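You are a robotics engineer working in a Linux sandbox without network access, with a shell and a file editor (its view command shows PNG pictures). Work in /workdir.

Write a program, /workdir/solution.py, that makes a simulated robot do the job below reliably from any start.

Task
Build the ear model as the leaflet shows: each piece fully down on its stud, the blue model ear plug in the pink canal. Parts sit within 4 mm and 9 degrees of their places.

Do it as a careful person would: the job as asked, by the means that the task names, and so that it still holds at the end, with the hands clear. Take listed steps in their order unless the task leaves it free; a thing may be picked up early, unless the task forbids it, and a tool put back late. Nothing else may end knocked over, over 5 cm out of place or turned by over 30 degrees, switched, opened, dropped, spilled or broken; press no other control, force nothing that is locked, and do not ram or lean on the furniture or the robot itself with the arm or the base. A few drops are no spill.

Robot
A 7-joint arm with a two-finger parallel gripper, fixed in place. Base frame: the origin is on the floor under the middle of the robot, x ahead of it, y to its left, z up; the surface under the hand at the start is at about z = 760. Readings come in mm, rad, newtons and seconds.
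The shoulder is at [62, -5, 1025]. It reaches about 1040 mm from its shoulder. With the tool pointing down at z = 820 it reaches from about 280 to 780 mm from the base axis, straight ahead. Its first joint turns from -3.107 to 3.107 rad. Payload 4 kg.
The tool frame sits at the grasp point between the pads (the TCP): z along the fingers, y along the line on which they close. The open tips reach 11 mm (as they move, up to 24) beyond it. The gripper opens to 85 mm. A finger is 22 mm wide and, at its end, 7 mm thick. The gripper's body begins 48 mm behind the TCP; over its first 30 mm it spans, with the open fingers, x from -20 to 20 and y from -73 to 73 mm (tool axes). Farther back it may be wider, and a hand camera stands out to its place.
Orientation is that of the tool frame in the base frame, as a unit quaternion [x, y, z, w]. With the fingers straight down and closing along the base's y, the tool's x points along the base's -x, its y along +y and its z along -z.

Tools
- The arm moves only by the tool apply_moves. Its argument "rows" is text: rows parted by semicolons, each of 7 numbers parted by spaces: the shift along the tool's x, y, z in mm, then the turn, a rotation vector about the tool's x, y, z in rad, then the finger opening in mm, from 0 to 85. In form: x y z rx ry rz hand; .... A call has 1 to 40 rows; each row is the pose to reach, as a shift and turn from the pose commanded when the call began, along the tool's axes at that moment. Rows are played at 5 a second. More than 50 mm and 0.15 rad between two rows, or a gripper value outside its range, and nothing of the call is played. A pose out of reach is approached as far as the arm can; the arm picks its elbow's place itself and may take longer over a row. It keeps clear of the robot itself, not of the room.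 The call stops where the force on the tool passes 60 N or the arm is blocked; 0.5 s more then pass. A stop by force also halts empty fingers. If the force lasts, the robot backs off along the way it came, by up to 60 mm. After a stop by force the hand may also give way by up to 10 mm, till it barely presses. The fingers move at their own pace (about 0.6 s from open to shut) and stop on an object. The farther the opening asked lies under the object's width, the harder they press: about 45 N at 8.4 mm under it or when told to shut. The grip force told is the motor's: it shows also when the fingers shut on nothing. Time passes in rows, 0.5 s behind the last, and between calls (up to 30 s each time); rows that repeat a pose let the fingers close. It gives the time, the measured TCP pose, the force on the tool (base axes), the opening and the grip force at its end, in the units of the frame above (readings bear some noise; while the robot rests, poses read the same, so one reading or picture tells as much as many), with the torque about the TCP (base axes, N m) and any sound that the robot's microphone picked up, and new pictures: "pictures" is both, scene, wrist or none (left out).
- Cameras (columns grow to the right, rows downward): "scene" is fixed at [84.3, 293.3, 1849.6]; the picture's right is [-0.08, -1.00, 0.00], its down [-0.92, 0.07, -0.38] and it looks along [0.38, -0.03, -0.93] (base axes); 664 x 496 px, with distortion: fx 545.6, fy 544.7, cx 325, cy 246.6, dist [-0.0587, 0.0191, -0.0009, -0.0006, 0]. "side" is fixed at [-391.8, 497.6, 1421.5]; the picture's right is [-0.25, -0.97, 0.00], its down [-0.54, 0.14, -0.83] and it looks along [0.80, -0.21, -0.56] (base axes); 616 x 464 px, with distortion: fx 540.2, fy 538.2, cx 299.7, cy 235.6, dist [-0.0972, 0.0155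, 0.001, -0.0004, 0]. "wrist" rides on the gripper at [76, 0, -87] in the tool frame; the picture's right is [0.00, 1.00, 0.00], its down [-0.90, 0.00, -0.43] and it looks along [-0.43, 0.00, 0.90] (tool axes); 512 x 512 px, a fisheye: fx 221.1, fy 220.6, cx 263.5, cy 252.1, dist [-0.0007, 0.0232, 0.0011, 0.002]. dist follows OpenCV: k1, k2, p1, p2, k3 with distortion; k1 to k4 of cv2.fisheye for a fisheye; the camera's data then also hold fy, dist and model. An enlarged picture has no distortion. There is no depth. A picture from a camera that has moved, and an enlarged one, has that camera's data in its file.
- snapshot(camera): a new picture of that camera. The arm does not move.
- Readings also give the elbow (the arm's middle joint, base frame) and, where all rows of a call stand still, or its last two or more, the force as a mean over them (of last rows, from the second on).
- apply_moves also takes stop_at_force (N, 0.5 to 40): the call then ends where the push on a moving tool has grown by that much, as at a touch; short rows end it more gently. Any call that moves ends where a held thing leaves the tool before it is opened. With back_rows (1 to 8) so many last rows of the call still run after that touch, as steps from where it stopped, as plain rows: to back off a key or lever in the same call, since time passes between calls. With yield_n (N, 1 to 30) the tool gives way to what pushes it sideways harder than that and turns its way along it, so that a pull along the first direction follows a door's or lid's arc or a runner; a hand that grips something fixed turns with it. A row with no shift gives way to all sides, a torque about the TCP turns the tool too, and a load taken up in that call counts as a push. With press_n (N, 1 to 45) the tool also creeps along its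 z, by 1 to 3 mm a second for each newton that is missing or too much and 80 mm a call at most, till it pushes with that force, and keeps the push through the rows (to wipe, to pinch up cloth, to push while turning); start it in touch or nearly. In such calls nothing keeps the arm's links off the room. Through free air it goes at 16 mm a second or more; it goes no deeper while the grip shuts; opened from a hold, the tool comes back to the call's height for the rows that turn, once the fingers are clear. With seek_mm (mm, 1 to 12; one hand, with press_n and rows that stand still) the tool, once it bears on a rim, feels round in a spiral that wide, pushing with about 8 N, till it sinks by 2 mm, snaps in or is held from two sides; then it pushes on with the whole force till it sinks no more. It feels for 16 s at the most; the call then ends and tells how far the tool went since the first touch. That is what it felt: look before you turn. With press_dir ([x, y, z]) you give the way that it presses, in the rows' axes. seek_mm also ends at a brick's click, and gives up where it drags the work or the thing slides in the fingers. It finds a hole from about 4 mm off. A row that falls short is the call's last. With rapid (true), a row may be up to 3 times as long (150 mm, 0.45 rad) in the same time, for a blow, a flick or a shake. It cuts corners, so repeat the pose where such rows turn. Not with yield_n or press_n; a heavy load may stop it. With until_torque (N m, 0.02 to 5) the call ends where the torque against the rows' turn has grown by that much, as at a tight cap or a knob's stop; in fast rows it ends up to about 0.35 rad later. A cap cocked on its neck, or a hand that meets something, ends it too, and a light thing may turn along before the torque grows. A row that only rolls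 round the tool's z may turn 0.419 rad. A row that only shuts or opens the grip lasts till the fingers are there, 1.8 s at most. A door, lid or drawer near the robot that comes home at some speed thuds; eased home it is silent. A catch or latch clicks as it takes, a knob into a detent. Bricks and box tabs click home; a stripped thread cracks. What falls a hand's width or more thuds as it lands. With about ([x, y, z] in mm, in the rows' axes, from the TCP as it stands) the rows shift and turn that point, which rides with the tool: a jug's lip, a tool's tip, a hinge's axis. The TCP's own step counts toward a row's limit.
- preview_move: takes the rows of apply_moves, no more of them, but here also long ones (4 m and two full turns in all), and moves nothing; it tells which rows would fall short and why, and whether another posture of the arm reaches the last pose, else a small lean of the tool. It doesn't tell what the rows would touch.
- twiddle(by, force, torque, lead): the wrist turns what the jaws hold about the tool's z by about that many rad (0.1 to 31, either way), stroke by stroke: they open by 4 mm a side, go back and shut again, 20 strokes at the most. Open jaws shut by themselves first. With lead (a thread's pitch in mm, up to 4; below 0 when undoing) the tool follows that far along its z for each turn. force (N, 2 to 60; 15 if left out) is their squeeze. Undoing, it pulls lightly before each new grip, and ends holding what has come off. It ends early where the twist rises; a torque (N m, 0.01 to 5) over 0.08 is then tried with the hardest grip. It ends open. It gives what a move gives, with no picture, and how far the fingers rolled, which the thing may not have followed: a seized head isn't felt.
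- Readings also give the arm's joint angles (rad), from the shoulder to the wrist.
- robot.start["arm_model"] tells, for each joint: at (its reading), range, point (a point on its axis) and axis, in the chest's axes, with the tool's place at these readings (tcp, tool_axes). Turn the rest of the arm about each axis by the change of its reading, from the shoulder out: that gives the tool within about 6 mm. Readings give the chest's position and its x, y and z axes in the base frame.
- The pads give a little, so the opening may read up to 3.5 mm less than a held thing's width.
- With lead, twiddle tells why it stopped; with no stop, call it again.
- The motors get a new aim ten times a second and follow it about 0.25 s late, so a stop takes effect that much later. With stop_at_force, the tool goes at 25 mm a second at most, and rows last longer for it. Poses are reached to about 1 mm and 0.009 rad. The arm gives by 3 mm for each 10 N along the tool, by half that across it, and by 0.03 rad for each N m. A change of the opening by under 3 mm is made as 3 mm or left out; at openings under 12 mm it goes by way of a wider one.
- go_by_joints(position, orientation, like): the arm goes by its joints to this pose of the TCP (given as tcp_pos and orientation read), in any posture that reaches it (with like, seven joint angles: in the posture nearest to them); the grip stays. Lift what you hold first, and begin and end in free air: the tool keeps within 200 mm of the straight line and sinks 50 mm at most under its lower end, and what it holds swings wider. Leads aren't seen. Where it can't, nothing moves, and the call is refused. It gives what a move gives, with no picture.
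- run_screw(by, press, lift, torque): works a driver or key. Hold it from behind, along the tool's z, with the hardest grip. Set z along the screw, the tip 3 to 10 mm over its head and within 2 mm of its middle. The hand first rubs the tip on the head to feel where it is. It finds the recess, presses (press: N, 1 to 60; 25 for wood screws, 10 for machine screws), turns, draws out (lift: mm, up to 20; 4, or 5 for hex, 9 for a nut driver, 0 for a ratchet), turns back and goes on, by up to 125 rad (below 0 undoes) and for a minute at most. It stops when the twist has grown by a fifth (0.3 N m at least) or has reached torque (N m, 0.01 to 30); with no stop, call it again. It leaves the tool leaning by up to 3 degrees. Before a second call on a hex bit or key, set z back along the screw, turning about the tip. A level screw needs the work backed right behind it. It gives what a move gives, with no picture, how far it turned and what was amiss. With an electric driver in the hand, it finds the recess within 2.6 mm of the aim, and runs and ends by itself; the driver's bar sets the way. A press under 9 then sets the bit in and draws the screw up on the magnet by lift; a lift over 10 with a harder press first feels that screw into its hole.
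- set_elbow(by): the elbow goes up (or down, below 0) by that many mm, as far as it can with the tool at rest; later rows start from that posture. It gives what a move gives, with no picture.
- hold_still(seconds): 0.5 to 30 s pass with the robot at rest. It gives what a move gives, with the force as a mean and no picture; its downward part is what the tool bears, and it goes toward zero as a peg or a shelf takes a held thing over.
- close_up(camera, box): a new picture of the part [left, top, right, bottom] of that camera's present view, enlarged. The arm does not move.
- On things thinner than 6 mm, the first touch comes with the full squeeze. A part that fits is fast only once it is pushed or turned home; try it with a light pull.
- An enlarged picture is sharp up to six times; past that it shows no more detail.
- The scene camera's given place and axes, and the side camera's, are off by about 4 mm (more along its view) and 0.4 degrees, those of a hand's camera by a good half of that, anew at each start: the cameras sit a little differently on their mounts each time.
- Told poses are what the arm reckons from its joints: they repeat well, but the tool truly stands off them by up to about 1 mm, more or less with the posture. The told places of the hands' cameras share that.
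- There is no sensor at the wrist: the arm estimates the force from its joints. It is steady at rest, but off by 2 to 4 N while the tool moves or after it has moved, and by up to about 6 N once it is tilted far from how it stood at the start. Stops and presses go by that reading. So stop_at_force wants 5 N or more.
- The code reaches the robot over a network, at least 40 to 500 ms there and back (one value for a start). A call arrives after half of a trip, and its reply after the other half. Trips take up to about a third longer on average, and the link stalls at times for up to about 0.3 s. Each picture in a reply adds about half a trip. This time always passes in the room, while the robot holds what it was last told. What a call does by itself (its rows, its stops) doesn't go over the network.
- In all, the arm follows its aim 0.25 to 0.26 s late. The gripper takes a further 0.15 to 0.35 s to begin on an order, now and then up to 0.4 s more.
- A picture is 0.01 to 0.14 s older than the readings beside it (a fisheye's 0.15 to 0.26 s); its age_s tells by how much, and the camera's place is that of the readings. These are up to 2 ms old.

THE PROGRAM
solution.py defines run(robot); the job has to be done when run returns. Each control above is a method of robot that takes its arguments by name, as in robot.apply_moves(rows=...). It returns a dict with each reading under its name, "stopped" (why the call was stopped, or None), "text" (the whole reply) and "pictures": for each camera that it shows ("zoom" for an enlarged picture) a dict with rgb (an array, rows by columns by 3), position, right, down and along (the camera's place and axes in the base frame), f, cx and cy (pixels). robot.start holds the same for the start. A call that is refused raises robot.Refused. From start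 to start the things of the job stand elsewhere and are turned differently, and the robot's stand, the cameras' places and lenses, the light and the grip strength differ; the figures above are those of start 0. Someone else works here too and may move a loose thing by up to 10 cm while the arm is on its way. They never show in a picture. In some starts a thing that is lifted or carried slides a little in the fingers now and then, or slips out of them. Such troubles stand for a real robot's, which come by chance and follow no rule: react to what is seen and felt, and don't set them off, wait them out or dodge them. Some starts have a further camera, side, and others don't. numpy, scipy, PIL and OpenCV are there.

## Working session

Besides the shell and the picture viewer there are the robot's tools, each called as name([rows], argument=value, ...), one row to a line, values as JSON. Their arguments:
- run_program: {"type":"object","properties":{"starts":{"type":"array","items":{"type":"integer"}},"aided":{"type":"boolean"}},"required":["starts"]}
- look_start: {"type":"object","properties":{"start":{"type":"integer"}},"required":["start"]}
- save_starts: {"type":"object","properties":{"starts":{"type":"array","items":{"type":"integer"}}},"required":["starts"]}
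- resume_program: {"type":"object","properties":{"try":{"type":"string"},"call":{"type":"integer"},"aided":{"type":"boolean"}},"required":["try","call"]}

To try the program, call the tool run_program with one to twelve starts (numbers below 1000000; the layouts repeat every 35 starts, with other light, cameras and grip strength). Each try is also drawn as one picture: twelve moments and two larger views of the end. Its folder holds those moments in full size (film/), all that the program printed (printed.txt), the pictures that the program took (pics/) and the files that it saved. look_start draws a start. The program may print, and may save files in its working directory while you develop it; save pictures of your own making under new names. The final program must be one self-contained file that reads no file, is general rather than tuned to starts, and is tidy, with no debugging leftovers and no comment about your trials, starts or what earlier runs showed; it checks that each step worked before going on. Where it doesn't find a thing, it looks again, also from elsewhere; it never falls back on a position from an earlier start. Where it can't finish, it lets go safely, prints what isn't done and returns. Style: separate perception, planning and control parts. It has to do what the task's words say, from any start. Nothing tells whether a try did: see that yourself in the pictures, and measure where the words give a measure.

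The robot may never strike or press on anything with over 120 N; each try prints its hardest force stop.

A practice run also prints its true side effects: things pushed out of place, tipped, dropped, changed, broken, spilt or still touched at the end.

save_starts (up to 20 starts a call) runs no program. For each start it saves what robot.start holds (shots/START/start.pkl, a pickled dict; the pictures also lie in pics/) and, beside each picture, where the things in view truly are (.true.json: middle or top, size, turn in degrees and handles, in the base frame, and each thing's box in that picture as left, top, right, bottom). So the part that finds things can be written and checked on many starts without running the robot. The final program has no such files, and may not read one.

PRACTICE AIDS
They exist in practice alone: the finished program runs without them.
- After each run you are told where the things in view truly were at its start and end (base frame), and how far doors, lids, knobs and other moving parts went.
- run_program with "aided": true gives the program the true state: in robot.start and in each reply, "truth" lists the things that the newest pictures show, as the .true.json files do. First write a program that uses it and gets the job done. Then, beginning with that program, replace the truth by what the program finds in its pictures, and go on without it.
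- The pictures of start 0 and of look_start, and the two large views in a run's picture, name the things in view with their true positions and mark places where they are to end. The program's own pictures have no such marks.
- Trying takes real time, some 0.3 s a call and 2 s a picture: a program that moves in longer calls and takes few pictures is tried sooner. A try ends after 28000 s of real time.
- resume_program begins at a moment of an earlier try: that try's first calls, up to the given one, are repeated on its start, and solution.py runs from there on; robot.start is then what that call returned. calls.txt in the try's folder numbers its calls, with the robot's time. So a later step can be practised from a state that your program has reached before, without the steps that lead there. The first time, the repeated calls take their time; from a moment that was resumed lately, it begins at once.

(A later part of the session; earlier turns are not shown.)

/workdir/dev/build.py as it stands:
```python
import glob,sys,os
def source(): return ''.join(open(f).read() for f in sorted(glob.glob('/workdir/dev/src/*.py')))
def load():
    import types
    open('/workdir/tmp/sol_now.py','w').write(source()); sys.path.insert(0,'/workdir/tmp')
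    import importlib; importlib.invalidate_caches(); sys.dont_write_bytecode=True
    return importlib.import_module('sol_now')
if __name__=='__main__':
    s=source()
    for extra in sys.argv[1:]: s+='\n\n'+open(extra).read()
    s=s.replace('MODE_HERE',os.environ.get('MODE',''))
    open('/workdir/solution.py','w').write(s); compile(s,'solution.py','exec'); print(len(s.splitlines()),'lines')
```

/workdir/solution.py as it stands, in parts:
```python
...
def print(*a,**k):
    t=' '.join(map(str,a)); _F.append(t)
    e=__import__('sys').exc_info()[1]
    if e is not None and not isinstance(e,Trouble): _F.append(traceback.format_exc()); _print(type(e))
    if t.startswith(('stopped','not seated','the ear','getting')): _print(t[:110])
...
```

run_program(starts=[126,129,130], aided=true)

```text
start 126: the program ran to its end; ended at 2117 s after 1007 calls; force stops 0; side effects: none; picture: runs/021_start126/film.png
truly, at the start (base frame, mm): ear model base middle [340.0, -220.0, 778.0], turned -90.0 degrees; outer ear middle [504.0, 4.0, 779.0], turned -40.0 degrees; wide canal piece middle [318.0, -2.0, 777.0], turned 0.0 degrees; narrow canal piece middle [422.0, -414.0, 777.0], turned -170.0 degrees; eardrum middle [459.0, -161.0, 776.0], turned 88.0 degrees; hammer bone middle [386.0, 201.0, 769.0], turned 28.0 degrees; anvil bone middle [491.0, -412.0, 777.0], turned 2.0 degrees; stirrup bone middle [465.0, -251.0, 776.0], turned -117.0 degrees; balance organ middle [491.0, -533.0, 778.0], turned -100.0 degrees; cochlea middle [263.0, -434.0, 780.0], turned -67.0 degrees; nerve middle [270.0, 88.0, 777.0], turned 106.0 degrees; throat tube middle [272.0, -643.0, 769.0], turned -113.0 degrees; model ear plug middle [498.0, 165.0, 769.0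], turned 40.0 degrees; walnut work board middle [380.0, -220.0, 764.0], turned -90.0 degrees
truly, at the end (base frame, mm): ear model base middle [340.0, -220.0, 778.0], turned -90.0 degrees; outer ear middle [342.0, -98.0, 793.0], turned -90.0 degrees; wide canal piece middle [340.0, -154.0, 791.0], turned 90.0 degrees; narrow canal piece middle [340.0, -201.0, 791.0], turned -90.0 degrees; eardrum middle [342.0, -220.0, 790.0], turned -91.0 degrees; hammer bone middle [362.0, -235.0, 791.0], turned -90.0 degrees; anvil bone middle [364.0, -262.0, 791.0], turned -90.0 degrees; stirrup bone middle [348.0, -275.0, 790.0], turned -90.0 degrees; balance organ middle [376.0, -313.0, 792.0], turned -90.0 degrees; cochlea middle [316.0, -321.0, 794.0], turned -90.0 degrees; nerve middle [343.0, -347.0, 791.0], turned -90.0 degrees; throat tube middle [292.0, -272.0, 791.0], turned -88.0 degrees; model ear plug middle [340.0, -152.0, 802.0], turned -90.0 degrees; walnut work board middle [380.0, -220.0, 764.0], turned -90.0 degrees
truly, parts that move: right mouse button slides from 0 (shut) to 1 (open) mm: -0 at the start, -0 to -0 on the way, -0 at the end; mouse wheel turns from 0 (shut) to 360 (open) degrees: -0 at the start, -0 to -0 on the way, -0 at the end; left mouse button slides from 0 (shut) to 1 (open) mm: -0 at the start, -0 to -0 on the way, -0 at the end; ear plug case lid turns from 0 (shut) to 170 (open) degrees: 26 at the start, 26 to 26 on the way, 26 at the end
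the ear model is built

start 129: the program ran to its end; ended at 2580 s after 1236 calls; force stops 0; side effects: none; picture: runs/021_start129/film.png
truly, at the start (base frame, mm): ear model base middle [390.0, -220.0, 778.0], turned -90.0 degrees; outer ear middle [568.0, -77.0, 779.0], turned 61.0 degrees; wide canal piece middle [368.0, -2.0, 777.0], turned 0.0 degrees; narrow canal piece middle [300.0, -605.0, 769.0], turned -48.0 degrees; eardrum middle [510.0, -376.0, 776.0], turned 148.0 degrees; hammer bone middle [382.0, 115.0, 777.0], turned -115.0 degrees; anvil bone middle [271.0, -391.0, 775.0], turned 91.0 degrees; stirrup bone middle [518.0, -278.0, 776.0], turned 164.0 degrees; balance organ middle [588.0, -526.0, 776.0], turned 180.0 degrees; cochlea middle [299.0, -476.0, 780.0], turned -167.0 degrees; nerve middle [546.0, 132.0, 773.0], turned -98.0 degrees; throat tube middle [405.0, -589.0, 773.0], turned -73.0 degrees; model ear plug middle [450.0, 57.0, 777.0], turned -108.0 degrees
truly, at the end (base frame, mm): ear model base middle [389.0, -220.0, 778.0], turned -90.0 degrees; outer ear middle [391.0, -97.0, 793.0], turned -90.0 degrees; wide canal piece middle [389.0, -154.0, 791.0], turned 90.0 degrees; narrow canal piece middle [389.0, -200.0, 791.0], turned -88.0 degrees; eardrum middle [391.0, -220.0, 790.0], turned -90.0 degrees; hammer bone middle [411.0, -235.0, 791.0], turned -86.0 degrees; anvil bone middle [413.0, -262.0, 791.0], turned -90.0 degrees; stirrup bone middle [397.0, -275.0, 790.0], turned -91.0 degrees; balance organ middle [425.0, -312.0, 792.0], turned -89.0 degrees; cochlea middle [366.0, -321.0, 794.0], turned -90.0 degrees; nerve middle [393.0, -347.0, 791.0], turned -90.0 degrees; throat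 tube middle [342.0, -273.0, 791.0], turned -90.0 degrees; model ear plug middle [389.0, -152.0, 802.0], turned -90.0 degrees; walnut work board middle [430.0, -220.0, 764.0], turned -90.0 degrees
truly, parts that move: right mouse button slides from 0 (shut) to 1 (open) mm: -0 at the start, -0 to -0 on the way, -0 at the end; mouse wheel turns from 0 (shut) to 360 (open) degrees: -0 at the start, -0 to -0 on the way, -0 at the end; left mouse button slides from 0 (shut) to 1 (open) mm: -0 at the start, -0 to -0 on the way, -0 at the end; ear plug case lid turns from 0 (shut) to 170 (open) degrees: 26 at the start, 26 to 26 on the way, 26 at the end
the ear model is built

start 130: the program ran to its end; ended at 2474 s after 1233 calls; force stops 0; side effects: none; picture: runs/021_start130/film.png
truly, at the start (base frame, mm): ear model base middle [390.0, -270.0, 778.0], turned -90.0 degrees; outer ear middle [483.0, -50.0, 779.0], turned -84.0 degrees; wide canal piece middle [368.0, -52.0, 777.0], turned 0.0 degrees; narrow canal piece middle [418.0, -662.0, 769.0], turned -68.0 degrees; eardrum middle [264.0, -190.0, 766.0], turned -96.0 degrees; hammer bone middle [316.0, 52.0, 777.0], turned -66.0 degrees; anvil bone middle [313.0, -499.0, 777.0], turned -133.0 degrees; stirrup bone middle [563.0, -380.0, 776.0], turned -76.0 degrees; balance organ middle [568.0, -682.0, 770.0], turned -116.0 degrees; cochlea middle [331.0, -670.0, 772.0], turned -111.0 degrees; nerve middle [587.0, 135.0, 769.0], turned -9.0 degrees; throat tube middle [419.0, -556.0, 777.0], turned -174.0 degrees; model ear plug middle [597.0, 60.0, 774.0], turned -137.0 degrees; walnut work board middle [430.0, -270.0, 764.0], turned -90.0 degrees; ear model leaflet middle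 [780.0, -140.0, 893.0], turned -88.0 degrees
truly, at the end (base frame, mm): ear model base middle [392.0, -270.0, 778.0], turned -90.0 degrees; outer ear middle [393.0, -147.0, 793.0], turned -89.0 degrees; wide canal piece middle [392.0, -204.0, 791.0], turned 90.0 degrees; narrow canal piece middle [392.0, -250.0, 791.0], turned -90.0 degrees; eardrum middle [394.0, -270.0, 790.0], turned -90.0 degrees; hammer bone middle [414.0, -284.0, 791.0], turned -90.0 degrees; anvil bone middle [416.0, -312.0, 791.0], turned -90.0 degrees; stirrup bone middle [401.0, -325.0, 790.0], turned -88.0 degrees; balance organ middle [428.0, -362.0, 792.0], turned -90.0 degrees; cochlea middle [369.0, -371.0, 794.0], turned -90.0 degrees; nerve middle [396.0, -397.0, 791.0], turned -90.0 degrees; throat tube middle [345.0, -323.0, 791.0], turned -94.0 degrees; model ear plug middle [392.0, -202.0, 802.0], turned -90.0 degrees; walnut work board middle [430.0, -270.0, 764.0], turned -90.0 degrees
truly, parts that move: right mouse button slides from 0 (shut) to 1 (open) mm: -0 at the start, -0 to -0 on the way, -0 at the end; mouse wheel turns from 0 (shut) to 360 (open) degrees: -0 at the start, -0 to -0 on the way, -0 at the end; left mouse button slides from 0 (shut) to 1 (open) mm: -0 at the start, -0 to -0 on the way, -0 at the end; ear plug case lid turns from 0 (shut) to 170 (open) degrees: 26 at the start, 26 to 26 on the way, 26 at the end; camera swivel arm turns from -90 (shut) to 90 (open) degrees: -0 at the start, -0 to -0 on the way, -0 at the end
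the ear model is built
```

```bash
cd /workdir; for s in 126 129 130; do echo == $s; grep -h -v "^   \." runs/021_start$s/dbg.txt | grep -v "seated$" | cut -c1-90| sort | uniq -c; done; grep -n " plate " runs/021_start130/dbg.txt | awk -F'd\\[' '{split($2,a,","); if (a[1]>1.2||a[1]<-1.2) print}' | cut -c1-120 | head; grep -h "feel left" runs/02[01]*/dbg.txt | awk -F'[][]' '{split($4,f,","); m=sqrt(f[1]^2+f[2]^2+f[3]^2); if (m>9) print}' | cut -c1-120
```

```text
== 126
      1 eardrum: dropped for the test
      1 eardrum: laid on the board for a better grip
      3 hammer bone: dropped for the test
      1 model ear plug: dropped for the test
      3 narrow canal piece: dropped for the test
      1 narrow canal piece: laid on the board for a better grip
      1 nerve: laid on the board for a better grip
      1 outer ear: dropped for the test
      1 outer ear: laid on the board for a better grip
      1 the ear model is built
      1 wide canal piece: dropped for the test
      1 wide canal piece: laid on the board for a better grip
== 129
      1 anvil bone: laid on the board for a better grip
      1 balance organ: laid on the board for a better grip
      1 eardrum: dropped for the test
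      2 eardrum: laid on the board for a better grip
      3 hammer bone: dropped for the test
      1 hammer bone: laid on the board for a better grip
      1 model ear plug: dropped for the test
      1 model ear plug: laid on the board for a better grip
      3 narrow canal piece: dropped for the test
      3 narrow canal piece: laid on the board for a better grip
      1 nerve: laid on the board for a better grip
      1 outer ear: dropped for the test
      1 outer ear: laid on the board for a better grip
      1 the ear model is built
      1 throat tube: it is not clear how it lies
      1 wide canal piece: dropped for the test
      1 wide canal piece: laid on the board for a better grip
== 130
      1 balance organ: laid on the board for a better grip
      1 eardrum: dropped for the test
      3 eardrum: laid on the board for a better grip
      3 hammer bone: dropped for the test
      1 model ear plug: a move ended early (stopped in row 3: the held thing left the tool; the co
      1 model ear plug: dropped for the test
      2 model ear plug: laid on the board for a better grip
      2 model ear plug: the fingers did not close on it as planned
      3 narrow canal piece: dropped for the test
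      2 narrow canal piece: laid on the board for a better grip
      1 outer ear: dropped for the test
      1 outer ear: laid on the board for a better grip
      1 the ear model is built
      1 wide canal piece: dropped for the test
232:   . L128 plate 0.39 n402 d[2.4, 0.5, -0.2] r[-0.0, -0.0, 0.7]
```

```bash
cd /workdir; awk '/outer ear: seated/{f=1} f' runs/021_start130/dbg.txt | cut -c1-190 | head -48; grep -B1 "throat tube: it is not" runs/021_start129/dbg.txt | cut -c1-190
```

```text
outer ear: seated
   . #964 L118 locate model ear plug 0.90 at [594.0, 59.0, 764.0] tilt 13 sight [0.86, 0.88, 0.84] | truth d[-0.1, 0.1, -0.5] tilt 13/13 dyaw -0.8
   . #969 L119 confirm [0.9] d[0.2, 0.3, 0.1] r[0.0, 0.0, 0.0] | truth d[0.0, 0.4, -0.4] tilt 13/13 dyaw -0.8
   . #975 take w 21.9 gap 22.1 open 38 lean 9 cost 2.8 goal tilt 0 t=1232
   . #977 feel left [0.3, -0.4, 5.2] F [1.4, -2.1, 2.6] stopped in row 11: the force on the tool
   . #980 lay at [530.0, 11.0, 768.0] tilt 0
model ear plug: laid on the board for a better grip
   . #990 L120 locate model ear plug 0.87 at [531.0, 10.0, 768.0] tilt 0 sight [0.87, 0.88, 0.86] | truth d[0.2, 0.1, -0.4] tilt 0/0 dyaw -0.5
   . #993 L121 confirm [0.94] d[-0.1, -0.2, 0.0] r[-0.0, 0.0, 0.1] | truth d[0.1, -0.1, -0.4] tilt 0/0 dyaw -0.4
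   . #999 take w 19.0 gap 18.4 open 35 lean 0 cost 3.3 goal tilt 0 t=1260
   . DROP model ear plug [360.0, -362.0, 856.0]
model ear plug: dropped for the test
   . L122 plate 0.45 n278 d[0.5, 0.2, -0.1] r[-0.0, 0.0, 0.2]
   . #1013 L123 locate model ear plug 0.74 at [358.0, -353.0, 792.0] tilt 87 sight [0.86, 0.87, 0.88] | truth d[0.3, -0.6, 1.0] tilt 87/92 dyaw -0.8
   . #1016 L124 confirm [0.92] d[1.6, -0.5, -0.1] r[0.0, 0.0, -0.2] | truth d[-0.5, -0.8, -0.3] tilt 0/0 dyaw 0.3
   . #1024 take w 35.1 gap 84.8 open 51 lean 18 cost 13.9 goal tilt 0 t=1535
model ear plug: the fingers did not close on it as planned
   . L125 plate 0.46 n334 d[0.9, 0.3, -0.3] r[-0.0, -0.0, 0.2]
   . #1038 L126 locate model ear plug 0.77 at [363.0, -347.0, 793.0] tilt 94 sight [0.86, 0.88, 0.77] | truth d[0.5, -0.4, 0.8] tilt 94/96 dyaw -0.1
   . #1043 L127 confirm [0.71] d[0.2, 0.1, 0.0] r[0.0, 0.0, 0.8] | truth d[0.6, -0.3, 0.9] tilt 94/96 dyaw 0.7
   . STOP 1049 apply_moves stopped in row 3: the held thing left the tool; the commanded pose is now the measured one [350.2, -354.7, 835.3] [0.3, -1.2, 1.4]
   . #1049 take w 32.2 gap 19.9 open 48 lean 22 cost 23.7 goal tilt 36 t=1600
model ear plug: a move ended early (stopped in row 3: the held thing left the tool; the commanded pose is now the measured one)
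   . L128 plate 0.39 n402 d[2.4, 0.5, -0.2] r[-0.0, -0.0, 0.7]
   . #1063 L129 locate model ear plug 0.76 at [363.0, -345.0, 792.0] tilt 92 sight [0.87, 0.79, 0.84] | truth d[0.4, -0.2, 0.4] tilt 92/95 dyaw -0.9
   . #1066 L130 confirm [0.67] d[0.5, -0.3, 0.1] r[-0.0, 0.0, 0.2] | truth d[0.9, -0.5, 0.5] tilt 92/95 dyaw -0.6
   . #1074 take w 24.7 gap 84.8 open 32 lean 29 cost 22.9 goal tilt 12 t=1661
model ear plug: the fingers did not close on it as planned
   . L131 plate 0.51 n315 d[-0.1, 0.2, -0.2] r[-0.0, -0.0, 0.0]
   . #1088 L132 locate model ear plug 0.77 at [361.0, -350.0, 792.0] tilt 90 sight [0.89, 0.91, 0.81] | truth d[-0.0, -0.8, 0.7] tilt 90/93 dyaw -0.8
   . #1091 L133 confirm [0.73] d[-0.0, -0.1, 0.0] r[-0.0, -0.0, 0.1] | truth d[-0.1, -0.8, 0.7] tilt 90/93 dyaw -0.7
   . #1097 take w 48.4 gap 48.0 open 64 lean 11 cost 15.7 goal tilt 40 t=1704
   . #1099 feel left [0.0, 0.1, 7.5] F [-0.9, 0.9, 2.9] stopped in row 11: the force on the tool
   . #1102 lay at [530.0, -219.0, 775.0] tilt 40
model ear plug: laid on the board for a better grip
   . #1110 L134 locate model ear plug 0.88 at [529.0, -220.0, 768.0] tilt 0 sight [0.92, 0.86, 0.91] | truth d[-0.3, -0.2, -0.7] tilt 0/0 dyaw -0.2
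   . #1115 L135 confirm [0.93] d[-0.1, -0.2, -0.0] r[0.0, 0.0, -0.1] | truth d[-0.4, -0.3, -0.7] tilt 0/0 dyaw -0.2
   . #1121 take w 19.0 gap 18.8 open 35 lean 0 cost 3.3 goal tilt 0 t=1732
   . #1122 L136 hand [0.9] d[-0.1, 0.2, 0.1] r[0.1, -0.3, 0.0] 
   . #1126 L137 hand [0.87] d[-0.2, -0.1, 0.3] r[0.0, -0.3, 0.1] 
   . L138 plate 0.56 n163 d[-0.1, -0.2, 0.1] r[-0.0, 0.0, 0.0]
   . #1135 feel left [-0.2, -0.0, 8.7] F [-0.5, -0.4, 3.5] stopped in row 4: the force on the tool 
   . #1137 L139 hand [0.87] d[-0.1, 0.0, 0.2] r[-0.0, -0.2, 0.2] 
   . L140 plate 0.58 n161 d[-0.1, -0.0, 0.1] r[-0.0, 0.0, 0.0]
   . #1146 feel left [0.0, -0.5, 3.3] F [1.4, -1.7, -0.4] stopped in row 5: the force on the tool 
   . #1153 L141 seated [0.92, 0.96] d[-0.4, -0.3, -0.8] r[1.7, 0.3, 0.1] 
model ear plug: seated
   . #1165 L142 locate cochlea 0.90 at [367.0, -372.0, 781.0] tilt 0 sight [0.94, 0.95, 0.89] | truth d[0.1, -0.7, -0.9] tilt 0/0 dyaw 0.5
   . #168 L15 locate throat tube 0.00 at [0.0, 0.0, 0.0] tilt 0 sight [] | truth d[-363.6, 624.5, -759.7] tilt 0/0 dyaw 70.0
throat tube: it is not clear how it lies
```

```bash
cd /workdir; python dev/build.py; awk 'length>100' solution.py | wc -l; awk 'length>110' solution.py | wc -l; awk 'length>110 {print FILENAME":"FNR": "$0}' dev/src/*.py | sed 's#dev/src/##'; python - <<'EOF'
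import ast,re
s=open('/workdir/solution.py').read(); t=ast.parse(s)
names=set()
for n in ast.walk(t):
    if isinstance(n,(ast.FunctionDef,ast.ClassDef)): names.add(n.name)
    if isinstance(n,ast.Name) and isinstance(n.ctx,ast.Store): names.add(n.id)
    if isinstance(n,ast.Attribute) and isinstance(n.ctx,ast.Store): names.add(n.attr)
    if isinstance(n,ast.alias): names.add(n.name)
    if isinstance(n,ast.arg): names.add(n.arg)
print([x for x in names if len(re.findall(r'\b'+re.escape(x)+r'\b',s))<2])
for f in ast.walk(t):
    if isinstance(f,ast.FunctionDef):
        st={n.id for n in ast.walk(f) if isinstance(n,ast.Name) and isinstance(n.ctx,ast.Store)}|{a.arg for a in f.args.args}
        ld={n.id for n in ast.walk(f) if isinstance(n,ast.Name) and isinstance(n.ctx,ast.Load)}
        u=st-ld-{'_','self'}
        if u: print(f.name,u)
EOF
```

```text
2484 lines
113
43
21_kit_data.py:25:         25.7,24.2 25.4,25.3 26.7,30.1 27.1,33.1 26.9,36.9 25.8,39.8 24.2,42.4 21.7,45.4 18.6,47.7''', relief='''
32_base.py:166:             total += seen * np.clip(sample(brightness, centre + side) - sample(brightness, centre - side), -0.1, 0.25)
32_base.py:172:         moves = best + np.array(list(itertools.product(*(np.arange(-a, a + b / 2, b) for a, b in zip(span, step)))))
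32_base.py:191:     brightness = sum(sample(view.colour[..., 0], view.project(apply(board, lines + along * side).reshape(-1, 3))
32_base.py:196:     return Matches(points[keep], planes, planes @ view.camera[:3, 3], np.clip(rise / 0.15 - 0.3, 0, 1) * (rise < 0.7))
32_base.py:202:         board = solve_pose(board, Matches.joined([match_board(view, board, reach) for view in views]), 0.4 * reach, prior)
34_pieces.py:48:         return cv2.fillPoly(np.zeros(self.valid.shape, np.uint8), [np.round(self.cells(rim)).astype(np.int32)], 1) > 0
34_pieces.py:61:         return bool(((cells >= 0) & (cells < len(self.valid))).all() and self.valid[cells[:, 1], cells[:, 0]].all())
34_pieces.py:90:                 usable &= ~((cv2.dilate(spots, disc(2.5 / self.cell)) > 0) & (self.unlikeness(other) < unlikeness))
34_pieces.py:119:         whole = 1.0 if self.valid[rim].all() and not patch[[0, -1]].any() and not patch[:, [0, -1]].any() else 0.3
34_pieces.py:120:         return Sighting(self.places(contour[:, 0]), self.places(np.array([moments['m10'], moments['m01']]) / moments['m00'])[0],
34_pieces.py:128:     excess = np.maximum(colours - cv2.dilate(before.colours, disc(1)), cv2.erode(before.colours, disc(1)) - colours)
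34_pieces.py:140:             found.append(Sighting(ring(place, piece.radius), place, now.view.camera[:3, 3], share / (share + 0.5)))
34_pieces.py:217:     cells = [(steps[:, :2] + rises[:, None, None] * slant - span[0]) / (span[1] - span[0]) for slant in slants]
34_pieces.py:226:             met = (sample(way, pixels[some] + move[:, None]) * np.column_stack([x * x - y * y, 2 * x * y])).sum(2)
34_pieces.py:238:             mouth, lip = (apply(frame, with_height(resample(piece.socket[:, :2] * size, 1.0))) for size in (0.5, 1.55))
34_pieces.py:240:                 dark, light = (np.median(sample(view.colour, view.project(p)[None])[0, :, 0]) for p in (mouth, lip))
34_pieces.py:256:                + 0.04 * (tilt_of(frame) < 45 * DEG) - 0.02 * np.clip(abs(bench.hovering(piece, frame)) - 2.5, 0, 8))
34_pieces.py:286:         free = sorted((fit_free(piece, rough, views, bench) for rough in search()), key=lambda fit: -fit.merit)
34_pieces.py:287:         upright = [fit_upright(piece, fit.frame, views, bench) for fit in free[:3] if tilt_of(fit.frame) < 20 * DEG]
34_pieces.py:292:         best.frame, _ = fit_edges(piece, frame, views, Prior(frame, (2, 2, 0.4, 0.02, 0.02, 0.05), np.eye(3)), (1.2, 0.8))
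40_reach.py:26:                      np.arccos(np.clip(hand[2, 2], -1, 1)), wrap(np.pi - np.arctan2(hand[2, 1], -hand[2, 0]))])
40_reach.py:91:     place = SHOULDER[:2] + unit(outward) * np.clip(np.linalg.norm(outward), 300 + 0.7 * max(middle[2] - 860, 0), 620)
40_reach.py:116:     choices = [(abs(pull) / 25 + abs(lean) / 0.25 + 0.3 * abs(roll - roll_now) + 0.2 * abs(roll), pull, lean, roll)
41_bench.py:101:                        *(box_distances(box, apply(inverse(frame), points)) for frame, box in self.slabs)], axis=0)
41_bench.py:139:         self.edges = np.vstack([apply(frame, with_height(resample(rectangle(*box[0, 0, :2], *box[0, 1, :2]), 2)))
42_grips.py:131:         return tip_cost(apply(self.frame @ grip.frame, box_corners(padded_boxes(grip.width)))[:, 2].min()), None
42_grips.py:197:     return cheapest([pinch.grip(PINCH_HEIGHT - tips, 0, flip, (tips - 4) / 4 + np.linalg.norm(pinch.frame[:2, 3]) / 25)
42_grips.py:198:                      for pinch in pinches(piece)[:600] for tips in (4, 7, 9.5) for flip in (0, np.pi)], assess, limit)
42_grips.py:230:         ways += [(9 + abs(angle - 84) / 12, side * angle * DEG) for angle in range(60, 93, 4) for side in (-1, 1)]
42_grips.py:232:     leans = np.arccos(np.clip(-hand[2, 2] * np.cos(angles) - np.cross(axis, hand[:3, 2])[2] * np.sin(angles), -1, 1))
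42_grips.py:244:             cost += 2 * shortfall(heights.min(), 2.0, -5.0) + shortfall(heights[-8 * len(WRIST_BOXES):].min(), 3, 0)
42_grips.py:269:             cost = (shortfall(free, 36, 6) + shortfall(margin, 22, 6) + np.linalg.norm(spot - start[:3, 3]) / 500
60_lookout.py:10:     NEAR_PLACES = [(-350, -60), (-350, 130), (-115, 120), (115, 120), (350, 130), (350, -60), (115, -90), (-115, -90)]
60_lookout.py:11:     FAR_PLACES = [(-440, -130), (-470, 50), (-400, 230), (-200, 250), (0, 250), (200, 250), (400, 230), (470, 50),
60_lookout.py:24:         tool = viewpoint(target, radius, np.asarray(offset, float), zone, self.bench.floor, self.arm.tool, **choices)
60_lookout.py:41:             score, plate = max((find_plate(arm.snapshot(camera), self.bench.plate, 500) for camera in arm.cameras),
60_lookout.py:62:         for along, share, lean in ((-70, 1, 0), (70, 1, 0.45), (-50, 0, 0.45), (50, 0, -0.45), (-70, -1, -0.45), (70, -1, 0)):
60_lookout.py:65:             views.append(self.view(target, 80, 190 * back, zone=bench.zone(), roll=roll * share, side_lean=lean))
60_lookout.py:111:                     known = self.bench.loose[piece] = near[0] if near else replace(known, score=0.1 * known.score)
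60_lookout.py:123:         tops = [self.top_view(view, centre, 190, 1.0) for view in (self.model_view, self.look(ring(centre, 180)))]
60_lookout.py:152:         offsets = [apply(turn(z=inward + way), (aside, 0, 165)) for way, aside in ((0, 0), (1.1, 85), (-1.1, 85))]
60_lookout.py:228:         return any(self.is_seated(piece, [self.view(place, piece.radius + 4, way * side + 165 * UP, 14) for way in (1, -1)])
['numpy', 'run']
judge {'limit'}
```

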